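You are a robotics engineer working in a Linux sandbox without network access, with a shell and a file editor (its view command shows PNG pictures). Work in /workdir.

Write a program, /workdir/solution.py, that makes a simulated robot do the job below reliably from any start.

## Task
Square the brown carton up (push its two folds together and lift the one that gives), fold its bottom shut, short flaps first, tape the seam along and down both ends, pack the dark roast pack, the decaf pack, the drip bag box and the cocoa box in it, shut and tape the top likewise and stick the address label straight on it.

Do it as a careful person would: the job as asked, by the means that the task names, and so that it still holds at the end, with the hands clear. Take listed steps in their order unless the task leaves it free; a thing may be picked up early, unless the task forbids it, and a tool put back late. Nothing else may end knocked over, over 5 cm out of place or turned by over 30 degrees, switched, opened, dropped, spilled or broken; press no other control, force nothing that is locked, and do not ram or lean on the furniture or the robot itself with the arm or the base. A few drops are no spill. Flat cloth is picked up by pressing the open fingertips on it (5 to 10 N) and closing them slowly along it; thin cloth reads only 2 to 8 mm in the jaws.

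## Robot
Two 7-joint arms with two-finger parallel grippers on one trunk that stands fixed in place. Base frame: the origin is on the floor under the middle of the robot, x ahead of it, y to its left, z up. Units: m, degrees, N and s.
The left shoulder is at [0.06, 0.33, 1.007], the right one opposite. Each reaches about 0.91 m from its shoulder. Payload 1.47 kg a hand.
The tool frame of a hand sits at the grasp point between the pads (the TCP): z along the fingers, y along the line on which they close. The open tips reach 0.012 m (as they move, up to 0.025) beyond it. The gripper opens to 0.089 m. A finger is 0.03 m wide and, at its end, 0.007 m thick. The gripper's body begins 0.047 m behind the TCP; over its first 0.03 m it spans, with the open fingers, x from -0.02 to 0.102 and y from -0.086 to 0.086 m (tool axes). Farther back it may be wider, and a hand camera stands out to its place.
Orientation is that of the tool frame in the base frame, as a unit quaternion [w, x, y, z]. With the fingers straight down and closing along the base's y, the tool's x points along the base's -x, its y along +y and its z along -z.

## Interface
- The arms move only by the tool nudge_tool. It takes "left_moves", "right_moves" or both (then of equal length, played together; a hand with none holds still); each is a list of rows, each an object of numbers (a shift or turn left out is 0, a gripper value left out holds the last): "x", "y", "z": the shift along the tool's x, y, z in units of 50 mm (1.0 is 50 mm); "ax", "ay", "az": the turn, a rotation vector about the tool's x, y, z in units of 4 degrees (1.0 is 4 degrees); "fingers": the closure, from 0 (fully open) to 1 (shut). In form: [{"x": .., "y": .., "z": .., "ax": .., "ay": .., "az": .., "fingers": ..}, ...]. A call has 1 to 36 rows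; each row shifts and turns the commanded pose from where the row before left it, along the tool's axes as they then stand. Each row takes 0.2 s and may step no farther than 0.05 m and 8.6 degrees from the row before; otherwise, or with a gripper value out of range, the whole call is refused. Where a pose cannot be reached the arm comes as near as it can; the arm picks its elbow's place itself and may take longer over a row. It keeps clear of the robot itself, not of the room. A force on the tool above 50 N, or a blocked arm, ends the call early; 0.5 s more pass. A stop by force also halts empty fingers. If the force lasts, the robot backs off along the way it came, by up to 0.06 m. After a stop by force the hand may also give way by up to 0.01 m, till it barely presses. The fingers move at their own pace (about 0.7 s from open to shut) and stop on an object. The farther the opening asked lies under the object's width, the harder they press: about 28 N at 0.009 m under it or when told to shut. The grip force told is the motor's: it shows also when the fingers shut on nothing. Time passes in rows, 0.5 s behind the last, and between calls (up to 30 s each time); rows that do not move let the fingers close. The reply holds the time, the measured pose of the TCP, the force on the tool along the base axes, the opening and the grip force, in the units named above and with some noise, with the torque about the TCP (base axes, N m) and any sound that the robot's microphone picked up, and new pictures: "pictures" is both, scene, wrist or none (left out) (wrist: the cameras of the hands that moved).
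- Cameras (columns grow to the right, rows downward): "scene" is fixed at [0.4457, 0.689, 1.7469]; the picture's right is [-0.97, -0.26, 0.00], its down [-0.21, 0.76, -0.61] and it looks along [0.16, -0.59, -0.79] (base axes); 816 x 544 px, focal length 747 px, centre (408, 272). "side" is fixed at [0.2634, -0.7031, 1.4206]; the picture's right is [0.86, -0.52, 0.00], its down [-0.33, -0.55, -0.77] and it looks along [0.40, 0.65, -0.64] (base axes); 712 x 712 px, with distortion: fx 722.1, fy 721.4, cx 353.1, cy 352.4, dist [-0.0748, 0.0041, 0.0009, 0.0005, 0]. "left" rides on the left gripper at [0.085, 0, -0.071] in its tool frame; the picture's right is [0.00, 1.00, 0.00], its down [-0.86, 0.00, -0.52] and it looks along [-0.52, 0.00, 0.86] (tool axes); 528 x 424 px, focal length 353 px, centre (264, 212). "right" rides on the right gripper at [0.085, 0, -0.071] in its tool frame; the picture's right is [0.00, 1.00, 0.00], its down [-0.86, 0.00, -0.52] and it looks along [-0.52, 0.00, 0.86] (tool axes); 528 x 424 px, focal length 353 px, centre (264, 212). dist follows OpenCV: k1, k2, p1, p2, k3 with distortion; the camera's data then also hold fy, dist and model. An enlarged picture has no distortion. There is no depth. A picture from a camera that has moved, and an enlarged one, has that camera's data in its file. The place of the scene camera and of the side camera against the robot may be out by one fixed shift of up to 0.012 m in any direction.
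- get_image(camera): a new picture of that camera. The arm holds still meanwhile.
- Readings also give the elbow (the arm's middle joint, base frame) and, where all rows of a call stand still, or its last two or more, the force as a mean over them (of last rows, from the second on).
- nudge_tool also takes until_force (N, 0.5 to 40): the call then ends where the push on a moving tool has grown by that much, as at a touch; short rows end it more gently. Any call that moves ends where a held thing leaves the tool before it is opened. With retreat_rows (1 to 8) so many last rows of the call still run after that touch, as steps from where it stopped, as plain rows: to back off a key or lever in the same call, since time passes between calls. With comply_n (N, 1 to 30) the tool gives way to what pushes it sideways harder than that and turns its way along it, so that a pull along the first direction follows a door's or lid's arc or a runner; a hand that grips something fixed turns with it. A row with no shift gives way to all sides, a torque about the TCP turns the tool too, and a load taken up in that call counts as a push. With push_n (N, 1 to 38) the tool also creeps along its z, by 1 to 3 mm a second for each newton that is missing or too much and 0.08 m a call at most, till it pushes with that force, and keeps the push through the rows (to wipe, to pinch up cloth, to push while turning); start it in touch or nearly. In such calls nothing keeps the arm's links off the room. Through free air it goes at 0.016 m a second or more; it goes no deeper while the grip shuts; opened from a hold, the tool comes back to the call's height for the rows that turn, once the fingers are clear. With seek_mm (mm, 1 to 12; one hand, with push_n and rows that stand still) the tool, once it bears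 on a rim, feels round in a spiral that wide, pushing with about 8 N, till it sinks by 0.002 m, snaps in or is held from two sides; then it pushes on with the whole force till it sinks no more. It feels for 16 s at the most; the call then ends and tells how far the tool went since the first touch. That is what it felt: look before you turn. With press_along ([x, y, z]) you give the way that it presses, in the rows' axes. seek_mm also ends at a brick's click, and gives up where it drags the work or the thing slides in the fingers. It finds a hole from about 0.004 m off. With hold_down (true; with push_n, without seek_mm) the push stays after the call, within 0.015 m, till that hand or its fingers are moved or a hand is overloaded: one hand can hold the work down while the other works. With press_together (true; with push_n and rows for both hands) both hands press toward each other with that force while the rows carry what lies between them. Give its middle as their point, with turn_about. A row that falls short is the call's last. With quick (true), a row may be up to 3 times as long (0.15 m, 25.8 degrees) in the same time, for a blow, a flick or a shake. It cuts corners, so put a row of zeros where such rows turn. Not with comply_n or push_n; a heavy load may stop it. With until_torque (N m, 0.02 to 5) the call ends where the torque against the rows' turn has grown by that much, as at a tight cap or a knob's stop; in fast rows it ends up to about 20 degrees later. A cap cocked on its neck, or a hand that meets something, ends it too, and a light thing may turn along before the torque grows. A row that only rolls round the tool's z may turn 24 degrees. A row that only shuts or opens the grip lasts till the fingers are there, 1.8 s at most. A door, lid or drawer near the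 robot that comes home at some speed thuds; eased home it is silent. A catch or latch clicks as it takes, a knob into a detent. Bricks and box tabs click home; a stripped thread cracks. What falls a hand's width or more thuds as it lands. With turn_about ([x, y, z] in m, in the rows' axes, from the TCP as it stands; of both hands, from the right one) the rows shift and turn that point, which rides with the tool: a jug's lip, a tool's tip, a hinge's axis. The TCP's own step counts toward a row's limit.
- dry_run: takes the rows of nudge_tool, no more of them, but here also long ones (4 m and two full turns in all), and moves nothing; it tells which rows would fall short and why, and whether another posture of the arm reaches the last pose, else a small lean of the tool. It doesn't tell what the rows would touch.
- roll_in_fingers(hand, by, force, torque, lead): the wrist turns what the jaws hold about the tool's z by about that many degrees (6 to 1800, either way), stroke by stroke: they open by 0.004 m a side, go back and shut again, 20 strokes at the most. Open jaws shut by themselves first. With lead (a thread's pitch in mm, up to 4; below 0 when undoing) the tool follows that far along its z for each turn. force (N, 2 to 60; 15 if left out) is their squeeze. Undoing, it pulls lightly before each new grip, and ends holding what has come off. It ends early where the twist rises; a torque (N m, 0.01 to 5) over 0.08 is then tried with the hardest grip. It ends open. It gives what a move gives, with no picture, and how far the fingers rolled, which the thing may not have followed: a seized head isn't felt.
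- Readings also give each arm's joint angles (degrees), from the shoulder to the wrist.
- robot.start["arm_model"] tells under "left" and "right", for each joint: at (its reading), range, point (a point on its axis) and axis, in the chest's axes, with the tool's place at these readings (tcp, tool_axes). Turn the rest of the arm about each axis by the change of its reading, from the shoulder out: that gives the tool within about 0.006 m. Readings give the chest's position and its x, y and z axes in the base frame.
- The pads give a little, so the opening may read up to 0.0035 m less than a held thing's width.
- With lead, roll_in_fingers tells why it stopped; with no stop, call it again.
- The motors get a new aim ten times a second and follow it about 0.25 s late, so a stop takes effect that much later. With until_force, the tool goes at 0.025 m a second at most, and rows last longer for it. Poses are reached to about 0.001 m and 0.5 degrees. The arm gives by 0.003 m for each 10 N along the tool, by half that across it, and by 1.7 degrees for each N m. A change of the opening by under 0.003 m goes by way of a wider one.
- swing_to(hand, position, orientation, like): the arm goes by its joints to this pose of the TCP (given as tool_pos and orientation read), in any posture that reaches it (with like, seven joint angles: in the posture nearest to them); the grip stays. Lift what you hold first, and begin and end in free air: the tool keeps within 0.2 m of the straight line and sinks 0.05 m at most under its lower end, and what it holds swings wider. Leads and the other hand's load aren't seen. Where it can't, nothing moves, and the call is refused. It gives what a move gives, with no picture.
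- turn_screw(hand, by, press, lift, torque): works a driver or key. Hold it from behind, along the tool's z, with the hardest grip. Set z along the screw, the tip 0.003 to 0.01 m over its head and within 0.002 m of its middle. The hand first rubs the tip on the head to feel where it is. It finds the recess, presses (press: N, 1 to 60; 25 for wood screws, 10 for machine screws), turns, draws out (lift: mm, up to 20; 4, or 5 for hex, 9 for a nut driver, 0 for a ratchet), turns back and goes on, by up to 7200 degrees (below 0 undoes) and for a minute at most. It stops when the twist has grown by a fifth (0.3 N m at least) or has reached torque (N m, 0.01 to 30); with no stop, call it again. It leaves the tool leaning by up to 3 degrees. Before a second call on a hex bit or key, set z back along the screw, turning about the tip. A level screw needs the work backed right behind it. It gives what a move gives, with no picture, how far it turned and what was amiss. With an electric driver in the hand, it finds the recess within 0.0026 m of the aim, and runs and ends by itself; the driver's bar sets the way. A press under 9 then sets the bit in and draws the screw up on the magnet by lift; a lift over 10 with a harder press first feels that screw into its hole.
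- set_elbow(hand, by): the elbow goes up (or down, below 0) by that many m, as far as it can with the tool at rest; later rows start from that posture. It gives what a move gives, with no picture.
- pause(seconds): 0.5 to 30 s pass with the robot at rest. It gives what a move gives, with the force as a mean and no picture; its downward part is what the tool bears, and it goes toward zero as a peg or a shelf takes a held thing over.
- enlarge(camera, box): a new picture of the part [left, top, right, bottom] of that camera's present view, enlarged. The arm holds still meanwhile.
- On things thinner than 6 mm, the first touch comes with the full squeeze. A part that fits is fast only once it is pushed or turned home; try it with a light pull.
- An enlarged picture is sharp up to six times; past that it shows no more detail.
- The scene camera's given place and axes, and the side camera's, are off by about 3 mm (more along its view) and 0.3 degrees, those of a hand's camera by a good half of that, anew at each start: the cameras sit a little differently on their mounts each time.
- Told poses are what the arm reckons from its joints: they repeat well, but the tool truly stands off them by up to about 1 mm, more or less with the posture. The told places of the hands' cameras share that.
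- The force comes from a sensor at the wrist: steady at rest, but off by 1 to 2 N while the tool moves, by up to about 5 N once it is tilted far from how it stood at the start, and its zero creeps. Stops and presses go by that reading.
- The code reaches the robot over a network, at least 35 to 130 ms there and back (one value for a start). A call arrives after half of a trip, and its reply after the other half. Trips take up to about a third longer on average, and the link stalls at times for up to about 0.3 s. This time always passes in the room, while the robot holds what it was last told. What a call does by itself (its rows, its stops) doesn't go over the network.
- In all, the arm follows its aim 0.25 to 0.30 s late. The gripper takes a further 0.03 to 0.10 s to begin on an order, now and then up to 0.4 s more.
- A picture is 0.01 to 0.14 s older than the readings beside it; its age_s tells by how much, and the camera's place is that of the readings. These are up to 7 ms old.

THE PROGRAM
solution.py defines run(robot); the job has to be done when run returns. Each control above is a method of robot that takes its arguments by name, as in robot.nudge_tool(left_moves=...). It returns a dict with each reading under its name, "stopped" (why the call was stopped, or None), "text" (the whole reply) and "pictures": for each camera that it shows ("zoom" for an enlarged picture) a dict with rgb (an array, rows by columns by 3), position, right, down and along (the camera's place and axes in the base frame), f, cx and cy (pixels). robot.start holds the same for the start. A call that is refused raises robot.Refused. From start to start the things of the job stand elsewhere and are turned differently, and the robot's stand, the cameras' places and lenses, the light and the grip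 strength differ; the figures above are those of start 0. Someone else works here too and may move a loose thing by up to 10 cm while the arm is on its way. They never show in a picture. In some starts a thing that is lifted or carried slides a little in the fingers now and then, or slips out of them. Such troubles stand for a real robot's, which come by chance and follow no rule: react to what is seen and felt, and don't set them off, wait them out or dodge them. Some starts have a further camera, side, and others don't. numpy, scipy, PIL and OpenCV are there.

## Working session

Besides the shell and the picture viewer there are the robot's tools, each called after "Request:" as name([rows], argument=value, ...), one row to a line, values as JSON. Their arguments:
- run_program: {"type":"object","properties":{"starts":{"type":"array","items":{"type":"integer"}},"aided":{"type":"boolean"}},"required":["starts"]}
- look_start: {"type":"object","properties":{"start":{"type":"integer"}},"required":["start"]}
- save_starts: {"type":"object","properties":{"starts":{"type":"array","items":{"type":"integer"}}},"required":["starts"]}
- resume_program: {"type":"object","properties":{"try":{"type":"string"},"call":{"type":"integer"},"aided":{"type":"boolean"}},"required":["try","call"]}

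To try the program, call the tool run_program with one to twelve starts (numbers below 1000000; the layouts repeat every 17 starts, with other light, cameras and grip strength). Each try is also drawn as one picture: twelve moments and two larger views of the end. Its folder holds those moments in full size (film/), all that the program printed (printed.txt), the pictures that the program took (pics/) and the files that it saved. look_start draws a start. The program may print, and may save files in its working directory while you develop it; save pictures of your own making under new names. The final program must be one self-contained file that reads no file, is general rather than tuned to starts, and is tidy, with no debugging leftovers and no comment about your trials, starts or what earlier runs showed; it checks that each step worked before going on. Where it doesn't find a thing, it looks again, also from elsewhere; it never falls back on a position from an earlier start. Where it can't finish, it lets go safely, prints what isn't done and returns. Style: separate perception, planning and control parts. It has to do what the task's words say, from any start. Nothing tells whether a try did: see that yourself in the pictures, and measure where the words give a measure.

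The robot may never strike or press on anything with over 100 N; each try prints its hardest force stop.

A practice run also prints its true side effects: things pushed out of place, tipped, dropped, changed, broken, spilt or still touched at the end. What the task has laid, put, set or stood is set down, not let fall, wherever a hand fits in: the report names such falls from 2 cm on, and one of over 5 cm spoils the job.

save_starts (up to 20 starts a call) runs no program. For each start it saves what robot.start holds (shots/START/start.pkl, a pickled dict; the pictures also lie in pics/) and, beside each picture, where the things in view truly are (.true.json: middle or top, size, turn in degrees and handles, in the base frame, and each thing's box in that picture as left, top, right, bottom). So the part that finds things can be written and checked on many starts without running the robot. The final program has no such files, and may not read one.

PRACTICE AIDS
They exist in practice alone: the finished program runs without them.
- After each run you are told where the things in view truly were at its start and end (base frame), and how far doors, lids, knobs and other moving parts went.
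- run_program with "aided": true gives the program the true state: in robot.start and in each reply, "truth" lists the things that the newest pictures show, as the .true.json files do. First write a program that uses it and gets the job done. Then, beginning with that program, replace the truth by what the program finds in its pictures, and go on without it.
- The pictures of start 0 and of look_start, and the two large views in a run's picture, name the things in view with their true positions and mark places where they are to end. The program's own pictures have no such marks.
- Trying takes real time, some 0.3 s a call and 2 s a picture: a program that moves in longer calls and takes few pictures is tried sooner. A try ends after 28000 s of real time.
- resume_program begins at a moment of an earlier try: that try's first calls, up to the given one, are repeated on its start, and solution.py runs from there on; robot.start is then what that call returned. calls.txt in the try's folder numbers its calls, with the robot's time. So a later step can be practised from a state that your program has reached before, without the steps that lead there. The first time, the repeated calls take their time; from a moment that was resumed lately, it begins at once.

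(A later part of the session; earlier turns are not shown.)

```bash
cd /workdir && cat src/e_job.py
```

```text
# ----------------------------------------------------------------------------------------------
# Looking: takes the cameras to their viewpoints and keeps what is known of the table
# ----------------------------------------------------------------------------------------------
class Scene:
    def __init__(self, arms):
        self.arms, self.greys = arms, {}
        self.flat = self.box = self.gun = self.label = self.work = None
        self.goods, self.hand_for, self.packed = {}, {}, []
        self.views = []

    def view(self, hand):
        view = View(self.arms.picture(hand), self.arms.width(hand), self.greys.get(hand))
        self.greys[hand] = view.grey
        return view

    def views_from(self, poses):
        self.arms.go_both(poses, widths=dict.fromkeys(poses, FULL_WIDTH))
        self.views = [self.view(hand) for hand in poses]
        return self.views

    def look(self, what, find, *viewpoints):
        """Go to one viewpoint ({hand: pose}) after the other until find sees the thing."""
        for poses in viewpoints:
            found = find(self.views_from(poses))
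            if found is not None:
                return found
        raise Trouble('%s cannot be found' % what)

    def see_all(self):
        views = []

        def find(new_views):
            views.extend(new_views)
            found = [find_flat(views), find_gun(views), find_label(views)] + [find_good(views, name) for name in GOODS]
            return None if None in found else found

        self.flat, self.gun, self.label, *goods = self.look('a thing of the job', find, *table_views(*HANDS))
        self.goods = dict(zip(GOODS, goods))
        self.hand_for, self.work = share_out(self.goods), work_place(self.label)

    def see_flat(self):
        self.flat = self.look('the flat carton', find_flat, *table_views(*HANDS, asides=(0.2, 0.3)))
        return self.flat

    def see_good(self, name):
        hand = self.hand_for[name]
        self.goods[name] = self.look('the ' + name, lambda views: find_good(views, name),
                                     {hand: close_view(hand, self.goods[name].point)}, *table_views(*HANDS))
        return self.goods[name]

    def see_gun(self):
        self.gun = self.look('the tape gun', find_gun, {'right': close_view('right', self.gun.at(-0.03))},
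                             *table_views('right'))
        return self.gun

    def see_label(self):
        self.label = self.look('the label', find_label, {'left': close_view('left', self.label.point)},
                               *table_views('left'))
        return self.label

    def see_carton(self, *guesses, hands=HANDS):
        """Guesses are (shape, place), the likeliest first."""
        shape, near = guesses[0]
        middle = near.point * (1, 1, 0) + shape.middle * Z
        self.box = self.look('the carton', lambda views: find_carton(views, guesses),
                             {hand: carton_view(hand, middle) for hand in hands}, *table_views(*hands))
        return self.box

    def solids(self, but):
        """What stands on the table, but for one good and the carton."""
        return ([good for name, good in self.goods.items() if name != but]
                + gun_blocks(self.gun) + [feeder_block(self.label)])


# ----------------------------------------------------------------------------------------------
# The job
# ----------------------------------------------------------------------------------------------
class Step:
    """A step of the job: act makes one try at it, and done looks whether it has worked."""

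    TRIES = 3

    def __init__(self, scene, text):
        self.scene, self.arms, self.text = scene, scene.arms, text

    def act(self):
        raise NotImplementedError

    def done(self):
        raise NotImplementedError

    def put_back(self):
        """Set down what a hand still carries."""

    def let_go(self):
        """Lift both hands clear, empty them and bring them home."""
        arms = self.arms
        arms.rebase()
        for hand in sorted(HANDS, key=lambda hand: -arms.aim[hand][0][2]):
            arms.go(hand, *lifting_clear(hand, arms.aim[hand]), step=0.02)
        if any(arms.carrying.values()):
            self.put_back()
        arms.home()

    def carry_out(self):
        for _ in range(self.TRIES):
            try:
                self.act()
            except Trouble as trouble:
                print('While %s: %s.' % (self.text, trouble))
                self.let_go()
            if self.done():
                return
        raise Trouble('it has not worked in %d tries' % self.TRIES)

    def note(self, text, hand='right'):
        pass


class Survey(Step):
    def act(self):
        for hand in sorted(HANDS, key=lambda hand: SIDE[hand] * self.arms.aim[hand][0][1]):
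            self.arms.swing(hand, table_view(hand), READY_POSTURE)
        self.scene.see_all()

    def done(self):
        return self.scene.work is not None


class Squaring(Step):
    TRIES = 4

    def __init__(self, scene):
        super().__init__(scene, 'squaring the carton up')
        self.hinge = None       # of the opened carton

    def act(self):
        if self.hinge is None:
            self.make_room()
            self.open_up(hinge_of_flat(self.scene.see_flat()))
        else:
            self.bend_again(self.scene.box)

    def done(self):
        if self.hinge is None:
            return False
        return -5 < self.scene.see_carton((TUBE, tube_on(self.hinge))).skew < 16

    def make_room(self):
        """Slide the goods away from where the hands and the carton have to go."""
        def in_the_way():
            return [name for name, good in scene.goods.items() if min(good.clearance(block) for block in room) < -0.002]

        scene = self.scene
        room = work_room(scene.flat, scene.work, scene.gun)
        for _ in range(3):
            for name in in_the_way():
                good, hand = scene.see_good(name), scene.hand_for[name]
                slide = find_clearing(hand, good, scene.solids(name), scene.label, scene.flat, scene.work, room)
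                if slide is not None and name in in_the_way():
                    self.arms.slide(hand, *slide)
                    scene.see_good(name)
        if in_the_way():
            raise Trouble('the %s is in the way' % in_the_way()[0])

    def lift_fold(self, hinge):
        """Push the folds together and begin to lift the left one."""
        arms = self.arms
        arms.go_both({hand: raised(hand, pose, 1.02) for hand, pose in squeezing(hinge, 0.02).items()},
                     squeezing(hinge, 0.012, 0.06), widths=dict.fromkeys(HANDS, 0))
        arms.settle()
        if not arms.go_both(squeezing(hinge, 0.01), guard=10):
            raise Trouble('there is no room beside the folds')
        free = arms.squeeze(hinge.y)
        arms.go_both(squeezing(hinge, -SQUEEZE), step=0.002)
        arms.go_both(*[opening(hinge, angle, 0) for angle in sweep(0, 10, 1)])
        self.note('squeeze %.1f' % (arms.squeeze(hinge.y) - free))
        if arms.squeeze(hinge.y) - free < 8:
            raise Trouble('the fold does not give')

    def open_up(self, hinge):
        arms, slide = self.arms, squaring_slide(hinge)
        self.lift_fold(hinge)
        arms.go_both(*[opening(hinge, angle, slide) for angle in sweep(10, 96, 2.5)])
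        arms.go('right', *[shifted(arms.aim['right'], up * Z - aside * hinge.y)
                           for aside, up in ((0.03, 0.01), (0.06, 0.08), (0.14, 0.22))], step=0.025)
        self.hinge = Place(hinge.at(0, slide), hinge.yaw)
        self.overbend([bending(self.hinge, angle, ramp(angle, (113, 0.222), (124, 0.2)), ramp(angle, (110, 0), (115, 0.004)))
                       for angle in sweep(96, OVERBEND, 2.5)], 15)

    def bend_again(self, tube):
        if tube.skew > 0:
            raise Trouble('the walls lean too far past square')
        self.hinge = hinge_of_tube(tube, 90 + tube.skew)
        self.arms.home()
        self.arms.go('left', shifted(bending(self.hinge, 75 + tube.skew), 0.08 * (Y + Z)), width=0)
        self.overbend([bending(self.hinge, angle) for angle in sweep(72 + tube.skew, OVERBEND, 3)], 12)

    def overbend(self, path, seconds):
        """Hold the walls well past square, so that they spring back to square."""
        self.arms.go('left', *path)
        self.arms.wait(seconds)
        self.arms.go('left', *[bending(self.hinge, angle) for angle in sweep(OVERBEND, 62, 4)],
                     shifted(bending(self.hinge, 62), 0.08 * (Y + Z)))
        self.arms.home()


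class Carrying(Step):
    """A step in which the carton is turned between both hands."""

    def clamp(self, box, grip):
        """Close in on the long walls; gives the gap that squeezes them firmly enough."""
        arms = self.arms
        arms.home()
        arms.go_both(clamp_approach(box, grip), clamp_poses(box, 0.02, grip), widths={'left': 0, 'right': FULL_WIDTH})
        arms.settle()
        free, gap = arms.squeeze(box.y), 0.002
        while gap > -0.03:
            arms.go_both(clamp_poses(box, gap, grip), step=0.006)
            squeeze = arms.squeeze(box.y) - free
            if squeeze > 9:
                return gap
            gap -= max(0.001, (10.5 - max(squeeze, 4)) / 1300)
        raise Trouble('the hands have not met the carton')

    def carry(self, box, path, grip):
        def follow(places, gap, **options):
            self.arms.go_both(*[clamp_poses(place, gap, grip) for place in places], **options)

        gap, down = self.clamp(box, grip), set_down(path[-1])
        follow([box.lifted(0.012)] + path, gap, step=0.015, turn=6)
        follow([down.lifted(0.014)], gap, step=0.015)
        follow([down], gap, step=0.004)
        follow([down], gap + 0.014, step=0.004)
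        self.arms.go_both(clamp_poses(down, 0.02, grip), clamp_approach(down, grip))
        self.arms.home()


class StandingUp(Carrying):
    def act(self):
        self.carry(self.scene.box, stand_up_path(self.scene.box, self.scene.work), (0.025, -0.01))

    def done(self):
        scene = self.scene
        return scene.see_carton((BOTTOM_OPEN, scene.work), (TUBE, scene.box), (TUBE, scene.work)).shape is BOTTOM_OPEN


class TurningOver(Carrying):
    def act(self):
        self.carry(self.scene.box, turn_over_path(self.scene.box, self.scene.work), (0, -0.02))

    def done(self):
        """The bottom's tape now shows at the foot of the near end wall."""
        scene = self.scene
        if tape_on_leg(scene.see_carton((TOP_OPEN, scene.work)), scene.views[0], -1, -1) > CLEAR_TAPE:
            return True
        if tape_on_seam(scene.see_carton((BOTTOM_SHUT, scene.box)), scene.views[0]) < CLEAR_TAPE:
            raise Trouble('the carton lies on its side')
        return False


class Folding(Step):
    def __init__(self, scene, text, unfolded, folded):
        super().__init__(scene, text)
        self.unfolded, self.folded = unfolded, folded
        self.short_flaps_caught = False

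    def act(self):
        arms, box = self.arms, self.scene.box
        if self.short_flaps_caught:
            arms.go('right', beside_long_flap(box, 'right'), width=0)
            self.fold_long_flap('right')
        else:
            self.fold_short_flaps()
        arms.go('left', beside_long_flap(box, 'left'), width=0)
        self.fold_long_flap('left')
        arms.wait(2)
        arms.go_both(*[{hand: long_flap_pose(box, hand, angle, gap) for hand in HANDS}
                       for angle, gap in [(angle, 0) for angle in sweep(96, 36, 12)] + [(25, 0.07)]])
        arms.home()

    def done(self):
        box = self.scene.see_carton((self.folded, self.scene.box), (self.unfolded, self.scene.box))
        return self.short_flaps_caught and min(box.flaps.values()) > 30

    def fold_short_flaps(self):
        """Crease both, then hold them down until the right long flap lies over them."""
        arms, box = self.arms, self.scene.box
        arms.go('right', (box.at(-0.05, -0.16, RIM + 0.06), short_flap_pose(box, -1, 0)[1]), width=0)
        for end in (-1, 1):
            self.crease_short_flap(end)
        arms.go('right', beside_long_flap(box, 'right'))
        arms.go('left', shifted(short_flaps_hold(box, 0.12), 0.12 * Y), short_flaps_hold(box, 0.12), width=FULL_WIDTH)
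        arms.go('left', *[short_flaps_hold(box, height) for height in sweep(0.12, -0.008, 0.013)])
        self.fold_long_flap('right')
        self.short_flaps_caught = True
        arms.go('left', short_flaps_hold(box, 0.03), short_flaps_hold(box, 0.07), short_flaps_hold(box, 0.125))

    def crease_short_flap(self, end):
        arms, box = self.arms, self.scene.box
        arms.go('right', short_flap_pose(box, end, 0, 0.035))
        arms.settle('right')
        arms.go('right', short_flap_pose(box, end, 0, 0.011))
        arms.go('right', short_flap_pose(box, end, 0), step=0.004)
        arms.go('right', *[short_flap_pose(box, end, angle) for angle in sweep(0, CREASE, 5)])
        arms.go('right', *[short_flap_pose(box, end, angle, 0.003 + (CREASE - angle) * 0.0002) for angle in sweep(CREASE, 50, 10)],
                short_flap_pose(box, end, 45, 0.05))

    def fold_long_flap(self, hand):
        arms, box = self.arms, self.scene.box
        arms.go(hand, long_flap_pose(box, hand, 0, 0.008))
        if not arms.go(hand, *[long_flap_pose(box, hand, angle, -0.003) for angle in (0, 8, 16, 24)], guard=14):
            arms.go(hand, long_flap_pose(box, hand, 0, 0.02))
            raise Trouble('a long flap is jammed')
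        arms.go(hand, *[long_flap_pose(box, hand, angle, -0.003) for angle in sweep(24, 90, 7)],
                long_flap_pose(box, hand, 90, -0.012), step=0.012)


class Taping(Step):
    TRIES = 4

    def __init__(self, scene, text, folded, shut):
        super().__init__(scene, text)
        self.folded, self.shut = folded, shut
        self.gun_place = self.track = None      # where the gun belongs, and its way over the carton
        self.taped = False

    def act(self):
        self.take_gun()
        if not self.taped:
            self.straighten_gun()
            self.lay_tape()
        self.return_gun()

    def done(self):
        scene = self.scene
        box = scene.see_carton((self.shut, scene.box))
        self.taped = tape_on_seam(box, scene.views[0]) > CLEAR_TAPE
        if self.taped:
            near, far = scene.views_from(tape_views(box))
            self.note('tape %.2f %.2f %.2f' % (tape_on_seam(box, near), tape_on_leg(box, near, -1), tape_on_leg(box, far, 1)))
            self.taped = tape_on_leg(box, near, -1) > CLEAR_TAPE and tape_on_leg(box, far, 1) > FAINT_TAPE
            self.arms.home()
        else:
            scene.see_carton((self.folded, box))
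        gun = scene.see_gun()
        self.arms.home()
        return self.taped and gun.gap_to(self.gun_place) < 0.03 and abs(wrap(gun.yaw - self.gun_place.yaw)) < 18

    def put_back(self):
        arms = self.arms
        arms.home('left')
        if self.track is not None:
            arms.go('right', self.track.above())
            self.leave_track()
        self.return_gun()

    def take_gun(self):
        arms, scene = self.arms, self.scene
        self.track, gun = None, scene.see_gun()
        arms.go('right', gun_grasp(gun, 0.15), gun_grasp(gun, 0.07), width=GUN_OPENING)
        arms.settle('right')
        near = find_gun([scene.view('right')], gun)
        if near is None or near.gap_to(gun) > 0.012:
            raise Trouble('the gun is no longer where it was')
        self.gun_place = self.gun_place or gun
        if not arms.go('right', gun_grasp(gun), guard=12) or not 0.017 < arms.grip('right', 0) < 0.027:
            arms.grip('right', GUN_OPENING)
            raise Trouble('the fingers have missed the handle')
        arms.carrying['right'] = True
        arms.go('right', gun_grasp(gun, 0.02), gun_lifted(gun), step=0.02)

    def straighten_gun(self):
        """The gun's weight turns it in the fingers; turn it back against the left fingertips."""
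        arms = self.arms
        arms.go('right', GUN_WAYPOINT, GUN_HANGING)
        arms.home('left')
        arms.go('left', shifted(GUN_STOP, 0.12 * Y), GUN_STOP, width=0)
        arms.settle()
        for _ in range(6):
            gap = arms.pose('left')[0][1] - TIP - arms.pose('right')[0][1] - GUN_PLATE
            if gap < 0.001:
                break
            if not arms.shift('right', gap * Y, guard=14):
                arms.shift('right', -0.05 * Y)
                raise Trouble('the gun does not straighten')
        arms.shift('right', -0.05 * Y)
        arms.go('left', shifted(GUN_STOP, 0.12 * Y))

    def return_gun(self):
        arms, gun = self.arms, self.gun_place
        if arms.aim['right'][0][2] > 1.05:
            arms.go('right', GUN_RETURN)
        arms.go('right', gun_lifted(gun), gun_grasp(gun, 0.14))
        arms.go('right', gun_grasp(gun, 0.02), gun_grasp(gun, -0.001), step=0.012)
        arms.release('right', GUN_OPENING)
        arms.go('right', gun_grasp(gun, 0.06), gun_grasp(gun, 0.15))
        self.scene.gun = gun
        arms.home('right')

    def confirm_carton(self):
        """Look again with the free hand; the earlier look with both stands unless it has moved."""
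        scene, box = self.scene, self.scene.box
        if scene.see_carton((box.shape, box), hands=('left',)).gap_to(box) < 0.015:
            scene.box = box
        return scene.box

    def roll(self, normal, depth, poses, free, wanted):
        """Lead the roller over a face through poses (functions of the depth), keeping its push."""
        for pose in poses:
            self.arms.go('right', pose(depth), step=0.01)
            force = self.arms.force('right') - free
            depth += float(np.clip((wanted - force @ normal) / STIFFNESS, -0.003, 0.003))
            self.note('push %.1f drag %.1f depth %.1f' % (force @ normal, force @ np.cross(self.track.box.y, normal), depth * 1000))
            if force @ np.cross(self.track.box.y, normal) > 6:
                self.arms.shift('right', 0.02 * normal)
                raise Trouble('the gun does not roll')
        return depth

    def lay_tape(self):
        arms, box = self.arms, self.confirm_carton()
        self.track = track = Track(box)
        arms.go_both({'left': (ready_pose('left')[0] + 0.04 * Z, seam_hold(box, 0)[1]), 'right': track.above()},
                     widths={'left': SEAM_HOLD_WIDTH})
        free_top = arms.force('right')
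        arms.go('right', (arms.aim['right'][0], track.end_wall(0, 0)[1]))
        free_end = arms.force('right')
        arms.go('right', track.above(), track.before())
        arms.take_posture('right', ELBOW_OUT_POSTURE, 0)
        arms.set_elbow('right', box.point[2] + 0.24)
        arms.go('right', track.start_wall(START_LEG, -0.025))
        arms.go('left', seam_hold(box, 0.10), seam_hold(box, 0.07))
        arms.settle()
        arms.go('left', seam_hold(box, -0.0145), step=0.015)
        self.tape_start_wall()
        self.tape_end_wall(self.tape_seam(free_top), free_end)
        arms.go('left', flank_hold(box, 0.0), flank_hold(box, 0.03), step=0.012)
        arms.home('left')
        arms.go('right', track.above())
        self.leave_track()

    def tape_start_wall(self):
        arms, track, normal = self.arms, self.track, self.track.box.x
        free, arms.sounds = arms.force('right'), ''
        depth, push = arms.feel('right', lambda d: track.start_wall(START_LEG, d), normal, -0.013, 0.024, 1.5)
        track.lengthen(push / STIFFNESS - depth)
        self.note('early %.1f' % ((push / STIFFNESS - depth) * 1000))
        depth = self.roll(normal, 0.005, [partial(track.start_wall, down) for down in (START_LEG, 0.03, 0.008)], free, 5.5)
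        if 'rip' not in arms.sounds:
            arms.shift('right', 0.02 * normal)
            raise Trouble('the tape does not stick')
        arms.go('right', *track.first_corner(depth, 0.0025))

    def tape_seam(self, free):
        """Once the tape holds the flaps, the left hand makes way; gives the roller's depth."""
        arms, track, box = self.arms, self.track, self.track.box
        depth = self.roll(Z, 0.005, [partial(track.top, x) for x in (0.082, 0.075)], free, 8)
        arms.go('left', seam_hold(box, 0.0), seam_hold(box, 0.025), step=0.012)
        arms.go('left', flank_hold(box, 0.03), flank_hold(box, 0.004), width=0)
        arms.go('left', flank_hold(box, -0.0125), step=0.006)
        return self.roll(Z, depth, [partial(track.top, x) for x in (0.02, -0.045, 0.012 - END)], free, 8)

    def tape_end_wall(self, top_depth, free):
        """At the leg's foot the gun tips forward until its blade cuts the tape."""
        arms, track = self.arms, self.track
        arms.go('right', *track.second_corner(top_depth - 0.001, 0.003))
        depth = self.roll(-track.box.x, 0.004, [partial(track.end_wall, down) for down in (0.006, 0.010, 0.016, 0.030, END_LEG)],
                          free, 5.5)
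        arms.sounds = ''
        for swing in (-56, -50, -44, -38):
            arms.go('right', track.end_wall(END_LEG, depth - 0.0028, swing), step=0.02)
            if 'snap' in arms.sounds:
                break
        self.note('cut at %d' % swing)
        arms.go('right', track.end_wall(END_LEG, -0.03, swing), track.end_wall(END_LEG, -0.03, -38), track.after())

    def leave_track(self):
        self.arms.go('right', self.track.before())
        self.arms.set_elbow('right', 1.3)
        self.track = None


class Packing(Step):
    TRIES = 4

    def __init__(self, scene, name):
        super().__init__(scene, 'packing the ' + name)
        self.name, self.grasp, self.good = name, None, None

    @property
    def hand(self):
        return self.scene.hand_for[self.name]

    def act(self):
        self.pick()
        self.put_in()

    def done(self):
        scene, hand = self.scene, self.hand
        good = good_in_stack(scene.box, hand, scene.goods[self.name], scene.packed)
        self.arms.go(hand, self.high(stack_entry(scene.box, hand, good)))
        good = find_good([scene.view(hand)], self.name, good, (good.top - good.size[2], carton_floor(scene.box)))
        self.arms.home(hand)
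        box = scene.see_carton((TOP_OPEN, scene.box))
        if good is None or carton_block(box).distance(good.point) > -0.015:
            return False
        scene.packed.append(good)
        del scene.goods[self.name]
        return True

    def put_back(self):
        self.arms.go(self.hand, *turning(self.hand, self.arms.aim[self.hand], self.high(self.grasp)),
                     shifted(self.grasp, 0.075 * Z))
        self.set_down(self.grasp)
        self.arms.go(self.hand, shifted(self.grasp, 0.075 * Z), self.high(self.grasp))

    def high(self, pose):
        """The pose at a height where a carried good clears the carton's flaps."""
        return raised(self.hand, pose, self.scene.box.point[2] + RIM + 0.065)

    def reach(self):
        """Bring the open hand over the good, which is first slid free if need be; gives the grasp."""
        arms, scene, hand, name = self.arms, self.scene, self.hand, self.name
        solid = scene.solids(name) + [carton_block(scene.box)]
        obstacles = solid + [label_block(scene.label)]
        for _ in range(5):
            good = scene.see_good(name)
            grasp = find_grasp(hand, good, obstacles)
            if grasp is None:
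                slide = find_slide(hand, good, solid, obstacles, lambda there: find_grasp(hand, there, obstacles))
                if slide is None:
                    break
                arms.slide(hand, *slide)
                scene.goods[name] = good.moved(slide[1])
                continue
            arms.go(hand, self.high(grasp), shifted(grasp, 0.075 * Z), width=good.size[1] + GOOD_GRIP_PLAY)
            arms.settle(hand)
            near = find_good([scene.view(hand)], name, good)
            if near is not None and near.gap_to(good) < 0.012:
                scene.goods[name] = near
                return good_grasp(near, azimuth_of(grasp[1][:, 0]) + wrap(near.yaw - good.yaw, 180))
            arms.go(hand, self.high(grasp))
        raise Trouble('it cannot be reached')

    def pick(self):
        arms, hand = self.arms, self.hand
        self.grasp = grasp = self.reach()
        width = self.scene.goods[self.name].size[1]
        arms.go(hand, shifted(grasp, 0.035 * Z))
        if not arms.go(hand, grasp, guard=8) or abs(arms.grip(hand, 0) - width) > 0.006:
            arms.grip(hand, width + GOOD_GRIP_PLAY)
            raise Trouble('the fingers have missed it')
        arms.carrying[hand] = True
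        arms.go(hand, shifted(grasp, 0.02 * Z), step=0.01)
        arms.go(hand, shifted(grasp, 0.075 * Z), self.high(grasp))

    def put_in(self):
        arms, scene, hand = self.arms, self.scene, self.hand
        good = good_in_stack(scene.box, hand, scene.goods[self.name], scene.packed)
        spot, entry = good_grasp(good, good.yaw), stack_entry(scene.box, hand, good)
        arms.go(hand, *turning(hand, arms.aim[hand], self.high(entry)))
        arms.settle(hand)
        scene.view(hand)
        clear = max([other.top - good.top + good.size[2] for other in scene.packed] + [0]) + 0.022
        if not arms.go(hand, shifted(entry, clear * Z), shifted(spot, clear * Z), guard=9):
            raise Trouble('it does not go in')
        self.set_down(spot)
        arms.go(hand, shifted(spot, 0.04 * Z), shifted(entry, 0.06 * Z), self.high(entry), step=0.025)

    def set_down(self, pose):
        """Lower the good until it bears, though it may have slid in the fingers, and let it go."""
        arms, hand = self.arms, self.hand
        if arms.go(hand, shifted(pose, 0.006 * Z), guard=7):
            arms.feel(hand, lambda depth: shifted(pose, -depth * Z), Z, -0.002, 0.016, 3.0)
        elif arms.aim[hand][0][2] > pose[0][2] + 0.022:
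            raise Trouble('something is in its way')
        arms.release(hand, self.scene.goods[self.name].size[1] + 0.012)


class Labelling(Step):
    TRIES = 2

    def act(self):
        spot = label_spot(self.scene.box)
        self.peel(self.scene.see_label())
        self.lay(spot)

    def done(self):
        scene = self.scene
        spot = label_spot(scene.see_carton((TOP_SHUT, scene.box)))
        label = find_label(scene.views, spot.point[2])
        self.arms.home()
        if label is not None:
            self.note('label %.1f %.1f %.1f' % (*(spot.axes.T @ (label.point - spot.point))[:2] * 1000, wrap(label.yaw - spot.yaw, 180)))
        return label is not None and label.gap_to(spot) < 0.02 and abs(wrap(label.yaw - spot.yaw, 180)) < 5

    def peel(self, label):
        arms = self.arms
        arms.go('left', LABEL_WAYPOINT, label_hold(label, 22, -0.04, 0.12), label_hold(label, 20, -0.04, 0.003), width=0.028)
        arms.settle('left')
        arms.go('left', label_hold(label, 17, 0, 0.003), step=0.01)
        arms.grip('left', 0.008)
        arms.grip('left', 0)
        arms.go('left', label_hold(label, 17, 0, 0.012), label_hold(label, 17, -0.01, 0.05), step=0.005)
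        arms.go('left', label_hold(label, 17, -0.02, 0.16), step=0.02)

    def lay(self, spot):
        """The far end goes down first and is dabbed on; then the near end is let go and dabbed."""
        def dab(x, y):
            arms.go('right', shifted(arms.aim['right'], (depth + 0.01) * Z), label_dab(spot, x, y, 0.01),
                    label_dab(spot, x, y, -depth), step=0.008)

        arms = self.arms
        arms.go('left', label_laying(spot, 0.12), label_laying(spot, 0.065), step=0.02)
        arms.settle('left')
        self.scene.view('left')
        arms.go('left', *[label_laying(spot, height) for height in sweep(0.065, 0.012, 0.004)])
        arms.go('right', label_dab(spot, 0.035, 0, 0.12), label_dab(spot, 0.035, 0, 0.03), width=0)
        arms.settle('right')
        depth, _ = arms.feel('right', lambda depth: label_dab(spot, 0.035, 0, -depth), Z, 0.0, 0.02, 5)
        dab(0, 0)
        arms.grip('left', 0.008)
        arms.shift('left', 0.003 * Z - 0.03 * spot.x, step=0.003)
        arms.shift('left', 0.06 * Z - 0.03 * spot.x)
        arms.home('left')
        for x, y in ((-1, 0), (-1, 1), (0, 1), (1, 1), (1, -1), (0, -1), (-1, -1)):
            dab(0.037 * x, 0.03 * y)
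        arms.shift('right', 0.08 * Z)
        arms.home('right')


def job_steps(scene):
    return [Survey(scene, 'finding the things'),
            Squaring(scene),
            StandingUp(scene, 'standing it bottom-up'),
            Folding(scene, 'folding its bottom shut', BOTTOM_OPEN, BOTTOM_FOLDED),
            Taping(scene, 'taping its bottom', BOTTOM_FOLDED, BOTTOM_SHUT),
            TurningOver(scene, 'turning it over'),
            *[Packing(scene, name) for name in GOODS],
            Folding(scene, 'folding its top shut', TOP_OPEN, TOP_FOLDED),
            Taping(scene, 'taping its top', TOP_FOLDED, TOP_SHUT),
            Labelling(scene, 'sticking the label on')]


def run(robot):
    steps = job_steps(Scene(Arms(robot)))
    try:
        while steps:
            steps[0].carry_out()
            steps.pop(0)
        print('The carton is packed, taped and labelled.')
    except Trouble as trouble:
        print('Gave up %s: %s.' % (steps[0].text, trouble))
        print('Not done: %s.' % '; '.join(step.text for step in steps))
        try:
            steps[0].let_go()
        except Trouble as trouble:
            print('The hands stay where they are: %s.' % trouble)
```

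```bash
cd /workdir && cat src/a_geom.py src/b_perc.py
```

```text
"""Erect a carton, tape its bottom, pack four goods in it, tape its top and label it.

The parts, in order: measures and geometry, perception, planning, control, looking, and the job.
Lengths are in metres, angles in degrees, forces in newtons, and places in the base frame.
"""
import math
from functools import partial

import cv2
import numpy as np
from scipy.optimize import least_squares
from scipy.spatial.transform import Rotation

# ----------------------------------------------------------------------------------------------
# Measures and geometry
# ----------------------------------------------------------------------------------------------
X, Y, Z = np.eye(3)
SIGNS = np.array([[i, j, k] for i in (-1, 1) for j in (-1, 1) for k in (-1, 1)])
RING = np.array([[-1, -1, 0], [1, -1, 0], [1, 1, 0], [-1, 1, 0]])
HANDS = ('left', 'right')
SIDE = {'left': 1, 'right': -1}
TABLE, TABLE_EDGE = 0.74, 0.49

LONG, SHORT, FLAP, CARD = 0.22, 0.19, 0.095, 0.0035     # inner wall lengths, flap depth, thickness
LONG_HINGE, SHORT_HINGE = 0.056, 0.052                  # heights of the flaps' creases over mid-wall
END, FLANK = LONG / 2 + CARD, SHORT / 2 + CARD          # outer faces, from the carton's middle
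LID, RIM = LONG_HINGE + CARD / 2, LONG_HINGE + FLAP         # a shut and an open end, from the middle

GOODS = {'dark roast pack': (0.100, 0.055, 0.044), 'decaf pack': (0.100, 0.055, 0.044),
         'drip bag box': (0.085, 0.055, 0.040), 'cocoa box': (0.075, 0.050, 0.042)}
LABEL_LENGTH, LABEL_WIDTH, FEEDER_TOP = 0.110, 0.092, 0.815

# The gun's frame lies in the axis of its roll: x toward the nose, z up as it lies.
GUN_GRIP = np.array([-0.079, -0.026, 0.006])
GUN_ROLLER = np.array([0.106, -0.059, 0.001])
GUN_MIDDLE, ROLLER_RADIUS = TABLE + 0.029, 0.012

FULL_WIDTH, TIP = 0.0888, 0.0245                        # open jaws; shut fingertips beyond the TCP
TIP_CORNERS = np.array([[i * x, j * y, z] for x, y, z in ((0.016, 0.006, TIP), (0.008, 0.013, 0.015))
                        for i in (-1, 1) for j in (-1, 1)])
CAMERA_POINT = np.array([0.085, 0.0, -0.071])           # a hand's camera, in the tool frame
CAMERA_AXES = np.array([[0.0, 1.0, 0.0], [-0.855, 0.0, -0.519], [-0.519, 0.0, 0.855]]).T


class Trouble(Exception):
    """A step did not go as it should."""


def cos(degrees):
    return math.cos(math.radians(degrees))


def sin(degrees):
    return math.sin(math.radians(degrees))


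def unit(v):
    return np.asarray(v, float) / np.linalg.norm(v)


def wrap(degrees, period=360):
    return (degrees + period / 2) % period - period / 2


def heading(azimuth):
    return np.array([cos(azimuth), sin(azimuth), 0.0])


def azimuth_of(v):
    return math.degrees(math.atan2(v[1], v[0]))


def rot(axis, degrees):
    return Rotation.from_rotvec(unit(axis) * math.radians(degrees)).as_matrix()


def frame(z, x):
    """The axes (as columns) with this z and with x as near as can be to the one given."""
    z = unit(z)
    x = unit(x - z * (x @ z))
    return np.column_stack([x, np.cross(z, x), z])


def ramp(value, *knots):
    """The piecewise straight function through the (input, output) knots."""
    return float(np.interp(value, *zip(*knots)))


def sweep(start, end, step):
    """Values after start up to end, no farther apart than step."""
    return np.linspace(start, end, 1 + max(1, math.ceil(abs(end - start) / step)))[1:]


def tip_length(width):
    """How far the fingertips reach beyond the TCP at this opening."""
    return TIP + 0.070 * width - 2.364 * width ** 2


class Place:
    """Where a thing is: a point of it and its axes, turned by yaw and then pitched about its y."""

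    def __init__(self, point, yaw, pitch=0.0):
        self.point, self.yaw, self.pitch = np.array(point, float), float(yaw), float(pitch)
        self.axes = rot(Z, yaw) @ rot(Y, pitch)
        self.x, self.y, self.z = self.axes.T

    def at(self, x=0.0, y=0.0, z=0.0):
        return self.point + self.axes @ (x, y, z)

    def lifted(self, height):
        return Place(self.point + height * Z, self.yaw, self.pitch)

    def gap_to(self, other):
        return float(np.linalg.norm((self.point - other.point)[:2]))


class Block(Place):
    """A box round a place, of this length, width and height."""

    def __init__(self, point, yaw, size):
        super().__init__(point, yaw)
        self.size = np.array(size, float)
        self.top = self.point[2] + self.size[2] / 2

    @classmethod
    def standing(cls, point, yaw, size):
        return cls((point[0], point[1], TABLE + size[2] / 2), yaw, size)

    def moved(self, shift):
        return Block(self.point + shift, self.yaw, self.size)

    def corners(self):
        return self.point + (SIGNS * self.size / 2) @ self.axes.T

    def outline(self):
        """Points round its foot."""
        edges = np.concatenate([np.linspace(a, b, 8, endpoint=False) for a, b in zip(RING, np.roll(RING, -1, 0))])
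        return self.point * (1, 1, 0) + (edges * self.size / 2) @ self.axes.T + (TABLE + 0.003) * Z

    def distance(self, points):
        """How far the nearest of the points stays from it."""
        return float((np.abs((points - self.point) @ self.axes) - self.size / 2).max(-1).min())

    def clearance(self, other):
        return min(self.distance(other.outline()), other.distance(self.outline()))


# ----------------------------------------------------------------------------------------------
# Perception: things are found by colour, and placed by fitting the outline of a model of them
# ----------------------------------------------------------------------------------------------
# Each colour: its hue, how far the hue may be off, and the least and the most saturation.
COLOURS = {'card': (32, 8, 0.27, 0.62), 'tape': (29, 7, 0.58, 1.0), 'carton': (31, 8, 0.27, 1.0),
           'red': (3, 13, 0.2, 1.0), 'green': (136, 32, 0.16, 1.0), 'blue': (217, 16, 0.3, 1.0),
           'yellow': (42, 5.5, 0.52, 1.0)}
GOOD_COLOURS = dict(zip(GOODS, ('red', 'green', 'blue', 'yellow')))


class View:
    """A picture from a hand's camera. Grey is how the table looks to that camera."""

    def __init__(self, picture, width, grey=None):
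        self.eye, self.focal = np.array(picture['position']), picture['f']
        self.axes = np.column_stack([picture[name] for name in ('right', 'down', 'along')])
        self.centre = np.array([picture['cx'], picture['cy']]) - 0.5
        rgb = cv2.GaussianBlur(np.asarray(picture['rgb'], np.float32), (0, 0), 0.8)
        self.clear = self._past_fingers(rgb.shape[:2], width)
        self.grey = self._table_grey(rgb) if grey is None else grey
        self.rgb = (rgb / self.grey).astype(np.float32)
        self.hue, self.saturation, self.value = cv2.split(cv2.cvtColor(self.rgb, cv2.COLOR_RGB2HSV))
        self.shares = {}

    def _past_fingers(self, shape, width):
        clear = np.ones(shape, np.uint8)
        outline = [(-0.002, tip_length(width) + 0.003), (0.016, tip_length(width) + 0.003), (0.032, -0.012),
                   (0.05, -0.045), (-0.012, -0.045)]
        for side in (-1, 1):
            points = [(x, side * (width / 2 + y), z) for x in (-0.02, 0.02) for y, z in outline]
            rays = (points - CAMERA_POINT) @ CAMERA_AXES
            pixels = rays[:, :2] / rays[:, 2:] * self.focal + self.centre
            cv2.fillConvexPoly(clear, cv2.convexHull(pixels.astype(np.int32)), 0)
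        return clear

    def _table_grey(self, rgb):
        spots = [(x, y, TABLE) for x in np.linspace(0.52, 0.84, 17) for y in np.linspace(-0.6, 0.55, 58)]
        pixels = self.project(np.array(spots))
        colours = self.sample(rgb, pixels[self.shows(pixels)])
        return np.median(colours[np.ptp(colours, axis=1) < 0.27 * colours.max(1)], 0)

    def project(self, points):
        rays = (points - self.eye) @ self.axes
        return rays[..., :2] / np.maximum(rays[..., 2:], 0.01) * self.focal + self.centre

    def on_plane(self, pixels, height):
        rays = np.column_stack([(pixels - self.centre) / self.focal, np.ones(len(pixels))]) @ self.axes.T
        return self.eye + rays * (height - self.eye[2]) / np.minimum(rays[:, 2:], -0.01)

    @staticmethod
    def sample(image, pixels):
        shape = pixels.shape[:-1] + image.shape[2:]
        if not pixels.size:
            return np.zeros(shape)
        maps = pixels.astype(np.float32).reshape(len(pixels), -1, 2)
        return cv2.remap(image, maps, None, cv2.INTER_LINEAR).reshape(shape)

    def shows(self, pixels):
        return self.sample(self.clear, pixels) > 0

    def share(self, colour):
        """How much each pixel is of this colour, from 0 to 1."""
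        if colour not in self.shares:
            if colour == 'white':
                margins = [(self.value - 1.4) / 0.5, (0.2 - self.saturation) / 0.1]
            else:
                hue, spread, least, most = COLOURS[colour]
                margins = [(1 - np.abs(wrap(self.hue - hue)) / spread) * 2, (self.saturation - least) / 0.14,
                           (most + 0.05 - self.saturation) / 0.1, (self.value - 0.1) / 0.1]
            self.shares[colour] = (np.clip(np.min(margins, 0) + 0.5, 0, 1) * self.clear).astype(np.float32)
        return self.shares[colour]

    def cover(self, colour, points):
        """The share of this colour at those of the points that the view shows."""
        pixels = self.project(np.array(points))
        return self.sample(self.share(colour), pixels[self.shows(pixels)])

    def patches(self, colour, height, least, most, thinnest=1):
        """The patches of a colour over the table, each as points at this height, that have an
        area between least and most; the largest come first. Thinnest is in pixels."""
        mask = cv2.morphologyEx((self.share(colour) > 0.5).astype(np.uint8), cv2.MORPH_CLOSE, np.ones((3, 3), np.uint8))
        mask = cv2.morphologyEx(mask, cv2.MORPH_OPEN, np.ones((thinnest, thinnest), np.uint8))
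        found = []
        for contour in cv2.findContours(mask, cv2.RETR_EXTERNAL, cv2.CHAIN_APPROX_SIMPLE)[0]:
            if len(contour) > 3:
                points = self.on_plane(cv2.convexHull(contour)[:, 0], height)
                area, (x, y, _) = cv2.contourArea(points[:, :2].astype(np.float32)), points.mean(0)
                if least < area < most and 0.42 < x < 1.02 and abs(y) < 0.76:
                    found.append((area, points))
        return [points for _, points in sorted(found, key=lambda patch: -patch[0])[:4]]


def bounds(points):
    """The middle, and the azimuth of the long side, of the least rectangle round level points."""
    middle, (first, second), angle = cv2.minAreaRect((points[:, :2] * 1000).astype(np.float32))
    return middle[0] / 1000, middle[1] / 1000, angle + (90 if second > first else 0)


def outline_samples(view, solids):
    """Spots along the common outline of convex solids: the weights that make each of them from
    the solids' corners, and the outward normals in the picture."""
    corners = view.project(np.concatenate(solids))
    firsts = np.cumsum([0] + [len(solid) for solid in solids])
    hulls = [first + cv2.convexHull(corners[first:last].astype(np.float32), returnPoints=False)[:, 0]
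             for first, last in zip(firsts, firsts[1:])]
    edges = [(corners[hull], np.roll(corners[hull], -1, 0) - corners[hull]) for hull in hulls]
    outward = [along[:, ::-1] * (1, -1) / (1e-9 + np.linalg.norm(along, axis=1)[:, None]) for _, along in edges]
    weights, normals, identity = [], [], np.eye(len(corners))
    spacing = max(3, np.ptp(np.clip(corners, 0, 530), axis=0).max() / 40)
    for hull, (_, along), out in zip(hulls, edges, outward):
        for start, end, length, normal in zip(hull, np.roll(hull, -1), np.linalg.norm(along, axis=1), out):
            count = min(100, round(length / spacing))
            t = (np.arange(count)[:, None] + 0.5) / max(count, 1)
            weights.append((1 - t) * identity[start] + t * identity[end])
            normals.append(np.tile(normal, (count, 1)))
    weights, normals = np.concatenate(weights), np.concatenate(normals)
    pixels = view.project(weights @ np.concatenate(solids))
    keep = view.shows(pixels + 4 * normals) & view.shows(pixels - 4 * normals)
    for (starts, _), out in zip(edges, outward):
        for beyond in (1.5, 4):
            keep &= ((pixels + beyond * normals) @ out.T - (starts * out).sum(1)).max(1) > 0
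    return weights[keep], normals[keep], pixels[keep]


def edge_offsets(view, colour, pixels, normals, reach):
    """How far along each normal the colour ends, and whether it clearly does."""
    steps = np.arange(-reach - 3, reach + 4)
    lines = pixels[:, None] + steps[:, None] * normals[:, None]
    share, rgb = view.sample(view.share(colour), lines), np.sqrt(view.sample(view.rgb, lines))
    fall = (share[:, :-6] + share[:, 1:-5] - share[:, 5:-1] - share[:, 6:]) / 2
    change = np.linalg.norm(rgb[:, 2:] - rgb[:, :-2], axis=2)
    strength = np.maximum(fall, 0) * np.sqrt(change[:, 2:-2]) * view.shows(lines[:, 6:])
    rows, best = np.arange(len(pixels)), (strength / (1 + (steps[3:-3] / reach) ** 2 / 2)).argmax(1)
    before, peak, after = (change[rows, best + k] for k in (1, 2, 3))
    fine = np.clip((after - before) / np.maximum(2 * (2 * peak - before - after), 1e-3), -1, 1)
    return best - reach + fine, (fall[rows, best] > 0.35) & (strength[rows, best] > 0)


def fit_outline(views, colour, model, start, slack, reaches=(10, 5, 3)):
    """Move the model's values from start until its outline follows the colour's edge; slack is how
    far each may be off. Gives the values and the share of the outline that is borne out."""
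    start, slack = np.array(start, float), np.array(slack, float)
    values, change, support = start, np.zeros(len(start)), 0.0
    for reach in reaches:
        marks, count = [], 0
        for view in views:
            weights, normals, pixels = outline_samples(view, model(values))
            count += len(pixels)
            if len(pixels):
                offsets, clear = edge_offsets(view, colour, pixels, normals, reach)
                marks.append((view, weights[clear], normals[clear], (pixels + offsets[:, None] * normals)[clear]))
        if sum(len(mark[1]) for mark in marks) < 20:
            return values, 0.0

        def misses(scaled):
            corners = np.concatenate(model(start + scaled * slack))
            return np.concatenate([((view.project(weights @ corners) - edges) * normals).sum(1)
                                   for view, weights, normals, edges in marks] + [scaled])

        fit = least_squares(misses, change, loss='cauchy', f_scale=reach / 3, max_nfev=10)
        values, change = start + fit.x * slack, fit.x
        allowed = np.concatenate([1.0 + 0.0025 * view.focal / np.linalg.norm(weights @ np.concatenate(model(values)) - view.eye, axis=1)
                                  for view, weights, _, _ in marks])
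        support = float((np.abs(fit.fun[:-len(start)]) < allowed).sum() / count)
    return values, support


def best_fit(fits, least):
    """The values of the best of several fits, or None if even that is poor."""
    values, support = max(fits, key=lambda fit: fit[1], default=(None, 0))
    return values if support > least else None


PLACE_SLACK = (0.05, 0.05, 40)


def find_block(views, colour, size, height, starts, rounding=0.0):
    def model(values):
        return [Block((*values[:2], height), values[2], np.subtract(size, rounding)).corners()]

    fits = [fit_outline(views, colour, model, start, PLACE_SLACK) for start in starts]
    return [(Block((*values[:2], height), values[2], size), support) for values, support in fits]


def flat_solids(values):
    """The flat carton: its walls, the flaps on its left and the thicker ones on its right."""
    flat = Place((*values[:2], TABLE), values[2])
    return [Block(flat.at(0, y, z), flat.yaw, size).corners()
            for y, z, size in ((-0.0015, 0.004, (2 * LONG_HINGE, 0.411, 0.006)), (0.0997, 0.004, (0.301, 0.199, 0.006)),
                               (-0.0967, 0.008, (0.302, 0.213, 0.008)))]


def find_flat(views):
    points = [patch for view in views for patch in view.patches('card', TABLE + 0.008, 0.02, 0.2, 21)
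              if abs(patch[:, 1].mean()) < 0.5]
    if not points:
        return None
    x, y, yaw = bounds(np.concatenate(points))
    values = best_fit([fit_outline(views, 'card', flat_solids, (x, y, wrap(yaw + 90, 180)), PLACE_SLACK)], 0.55)
    return None if values is None else Block.standing(values, values[2], (2 * RIM, LONG + SHORT + CARD, 0.012))


def find_good(views, name, near=None, floors=(TABLE,)):
    """The good, on whichever face it lies."""
    colour, (length, width, height) = GOOD_COLOURS[name], GOODS[name]
    rounding = (0.0035, 0.0025, 0.001) if 'pack' in name else 0.001
    starts = [bounds(patch) for view in views for patch in view.patches(colour, floors[0] + 0.03, 0.0015, 0.03)]
    starts = [(x, y, yaw + turn) for x, y, yaw in starts for turn in (0, 60, 120)]
    fits = [] if near is None else find_block(views, colour, near.size, near.point[2], [(*near.point[:2], near.yaw)], rounding)
    for size in ((length, width, height), (length, height, width), (width, height, length)):
        if best_fit(fits, 0.8) is None:
            fits += [fit for floor in floors for fit in find_block(views, colour, size, floor + size[2] / 2, starts, rounding)]
    return best_fit(fits, 0.55)


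def find_label(views, height=FEEDER_TOP):
    """The label, lying level at this height; its x points away from the robot."""
    starts = [bounds(patch) for view in views for patch in view.patches('white', height, 0.007, 0.014)]
    label = best_fit(find_block(views, 'white', (LABEL_LENGTH, LABEL_WIDTH, 0.0004), height, starts), 0.6)
    return None if label is None else Place(label.point, wrap(label.yaw, 180))


def gun_solids(values):
    """The red parts of the gun: the hub of its roll and its handle."""
    gun = Place((*values[:2], GUN_MIDDLE), values[2])
    hub = np.array([0.0376 * heading(azimuth) for azimuth in range(0, 360, 15)]) + gun.at(-0.0018, 0.0011, 0.028)
    return [hub, Block(gun.at(-0.124, GUN_GRIP[1]), gun.yaw, (0.128, 0.02, 0.03)).corners()]


def find_gun(views, near=None):
    starts = [] if near is None else [(*near.point[:2], near.yaw)]
    for view in views:
        for patch in view.patches('red', GUN_MIDDLE + 0.028, 0.003, 0.006):
            places = [Place((*bounds(patch)[:2], GUN_MIDDLE + 0.015), yaw) for yaw in range(-180, 180, 6)]
            gun = max(places, key=lambda gun: view.cover('red', [gun.at(x, GUN_GRIP[1]) for x in sweep(-0.06, -0.18, 0.01)]).sum())
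            starts.append((*gun.point[:2], gun.yaw))
    values = best_fit([fit_outline(views, 'red', gun_solids, start, PLACE_SLACK) for start in starts], 0.6)
    return None if values is None else Place((*values[:2], GUN_MIDDLE), values[2])


class Shape:
    """A state of the carton: the height of its middle, the angle of its lower flaps, those of the
    upper long and short ones, and how far these may be off."""

    def __init__(self, middle, lower, upper, slack, lying=False):
        self.middle, self.lower, self.lying = TABLE + middle, lower, lying
        self.upper, self.slack = np.repeat(upper, 2), np.repeat(slack, 2)

    def solids(self, values):
        x, y, yaw, skew = values[:4]
        if self.lying:
            short, axis = heading(yaw + 90), -heading(yaw)
            long = Z * cos(skew) - short * sin(skew)
        else:
            long, short, axis = heading(yaw), heading(yaw + 90 + skew), Z
        middle = np.array([x, y, self.middle])
        solids = [middle + SIGNS @ (long * END, short * FLANK, axis * LONG_HINGE)]
        walls = [(side * out, along * (length / 2 - 0.002), side * out * (across + CARD) / 2, hinge)
                 for out, along, length, across, hinge in ((short, long, LONG, SHORT, LONG_HINGE),
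                                                           (long, short, SHORT, LONG, SHORT_HINGE)) for side in (1, -1)]
        for up, angles in ((axis, values[4:]), (-axis, [self.lower] * 4)):
            for (out, half, wall, hinge), angle in zip(walls, angles):
                flap = (up * cos(angle) - out * sin(angle)) * FLAP / 2
                face = (up * sin(angle) + out * cos(angle)) * CARD / 2
                solids.append(middle + wall + up * hinge + flap + SIGNS @ (half, flap, face))
        return solids


TUBE = Shape(END, 0, (0, 0), (1, 1), lying=True)
BOTTOM_OPEN, TOP_OPEN = Shape(RIM, 0, (0, 0), (2, 2)), Shape(LID, 90, (0, 0), (2, 2))
BOTTOM_FOLDED, TOP_FOLDED = Shape(RIM, 0, (51, 89), (8, 0)), Shape(LID, 90, (51, 89), (8, 0))
BOTTOM_SHUT, TOP_SHUT = Shape(RIM, 0, (90, 90), (0, 0)), Shape(LID, 90, (90, 90), (0, 0))


class Carton(Place):
    """The carton as seen: skew is how far its walls are off square, and flaps holds the angle of
    the upper long flap on each hand's side."""

    def __init__(self, shape, values):
        super().__init__((*values[:2], shape.middle), values[2], -90 if shape.lying else 0)
        self.shape, self.values, self.skew, self.flaps = shape, values, values[3], dict(zip(HANDS, values[4:]))


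def find_carton(views, guesses):
    """The carton, from guesses (shape, place) of which the first is the likeliest."""
    fits = []
    for shift in [0 * X] + [0.07 * heading(azimuth) for azimuth in range(0, 360, 60)]:
        for rank, (shape, near) in enumerate(guesses):
            values, support = fit_outline(views, 'carton', shape.solids, (*(near.point + shift)[:2], near.yaw, 0, *shape.upper),
                                          (0.05, 0.05, 20, 10, *shape.slack), (30, 16, 8, 4, 3))
            fits.append((Carton(shape, values), support - 0.08 * (rank > 0)))
        if best_fit(fits, 0.78) is not None:
            break
    return best_fit(fits, 0.55)


CLEAR_TAPE, FAINT_TAPE = 0.2, 0.025      # least contrasts of tape, and of tape seen under glare


def strip_contrast(view, start, end, across):
    """How much a strip differs in tint from the card on both sides of it, in its poorest third."""
    def tint(offset):
        logs = np.log(view.sample(view.rgb, view.project(np.linspace(start, end, 24) + offset * across)) + 0.02)
        return (logs - logs.mean(1, keepdims=True)).reshape(3, 8, 3).mean(1)

    card = (tint(-0.045) + tint(0.045)) / 2
    return min(np.linalg.norm(tint(offset) - card, axis=1).min() for offset in (-0.008, 0.008))


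def tape_on_seam(box, view):
    return strip_contrast(view, box.at(-0.1, 0, LID), box.at(0.1, 0, LID), box.y)


def tape_on_leg(box, view, end, up=1):
    """The contrast of tape on an end wall, next to its upper or lower edge."""
    return strip_contrast(view, box.at(end * END, 0, up * (LID - 0.014)), box.at(end * END, 0, up * (LID - 0.036)), box.y)
```

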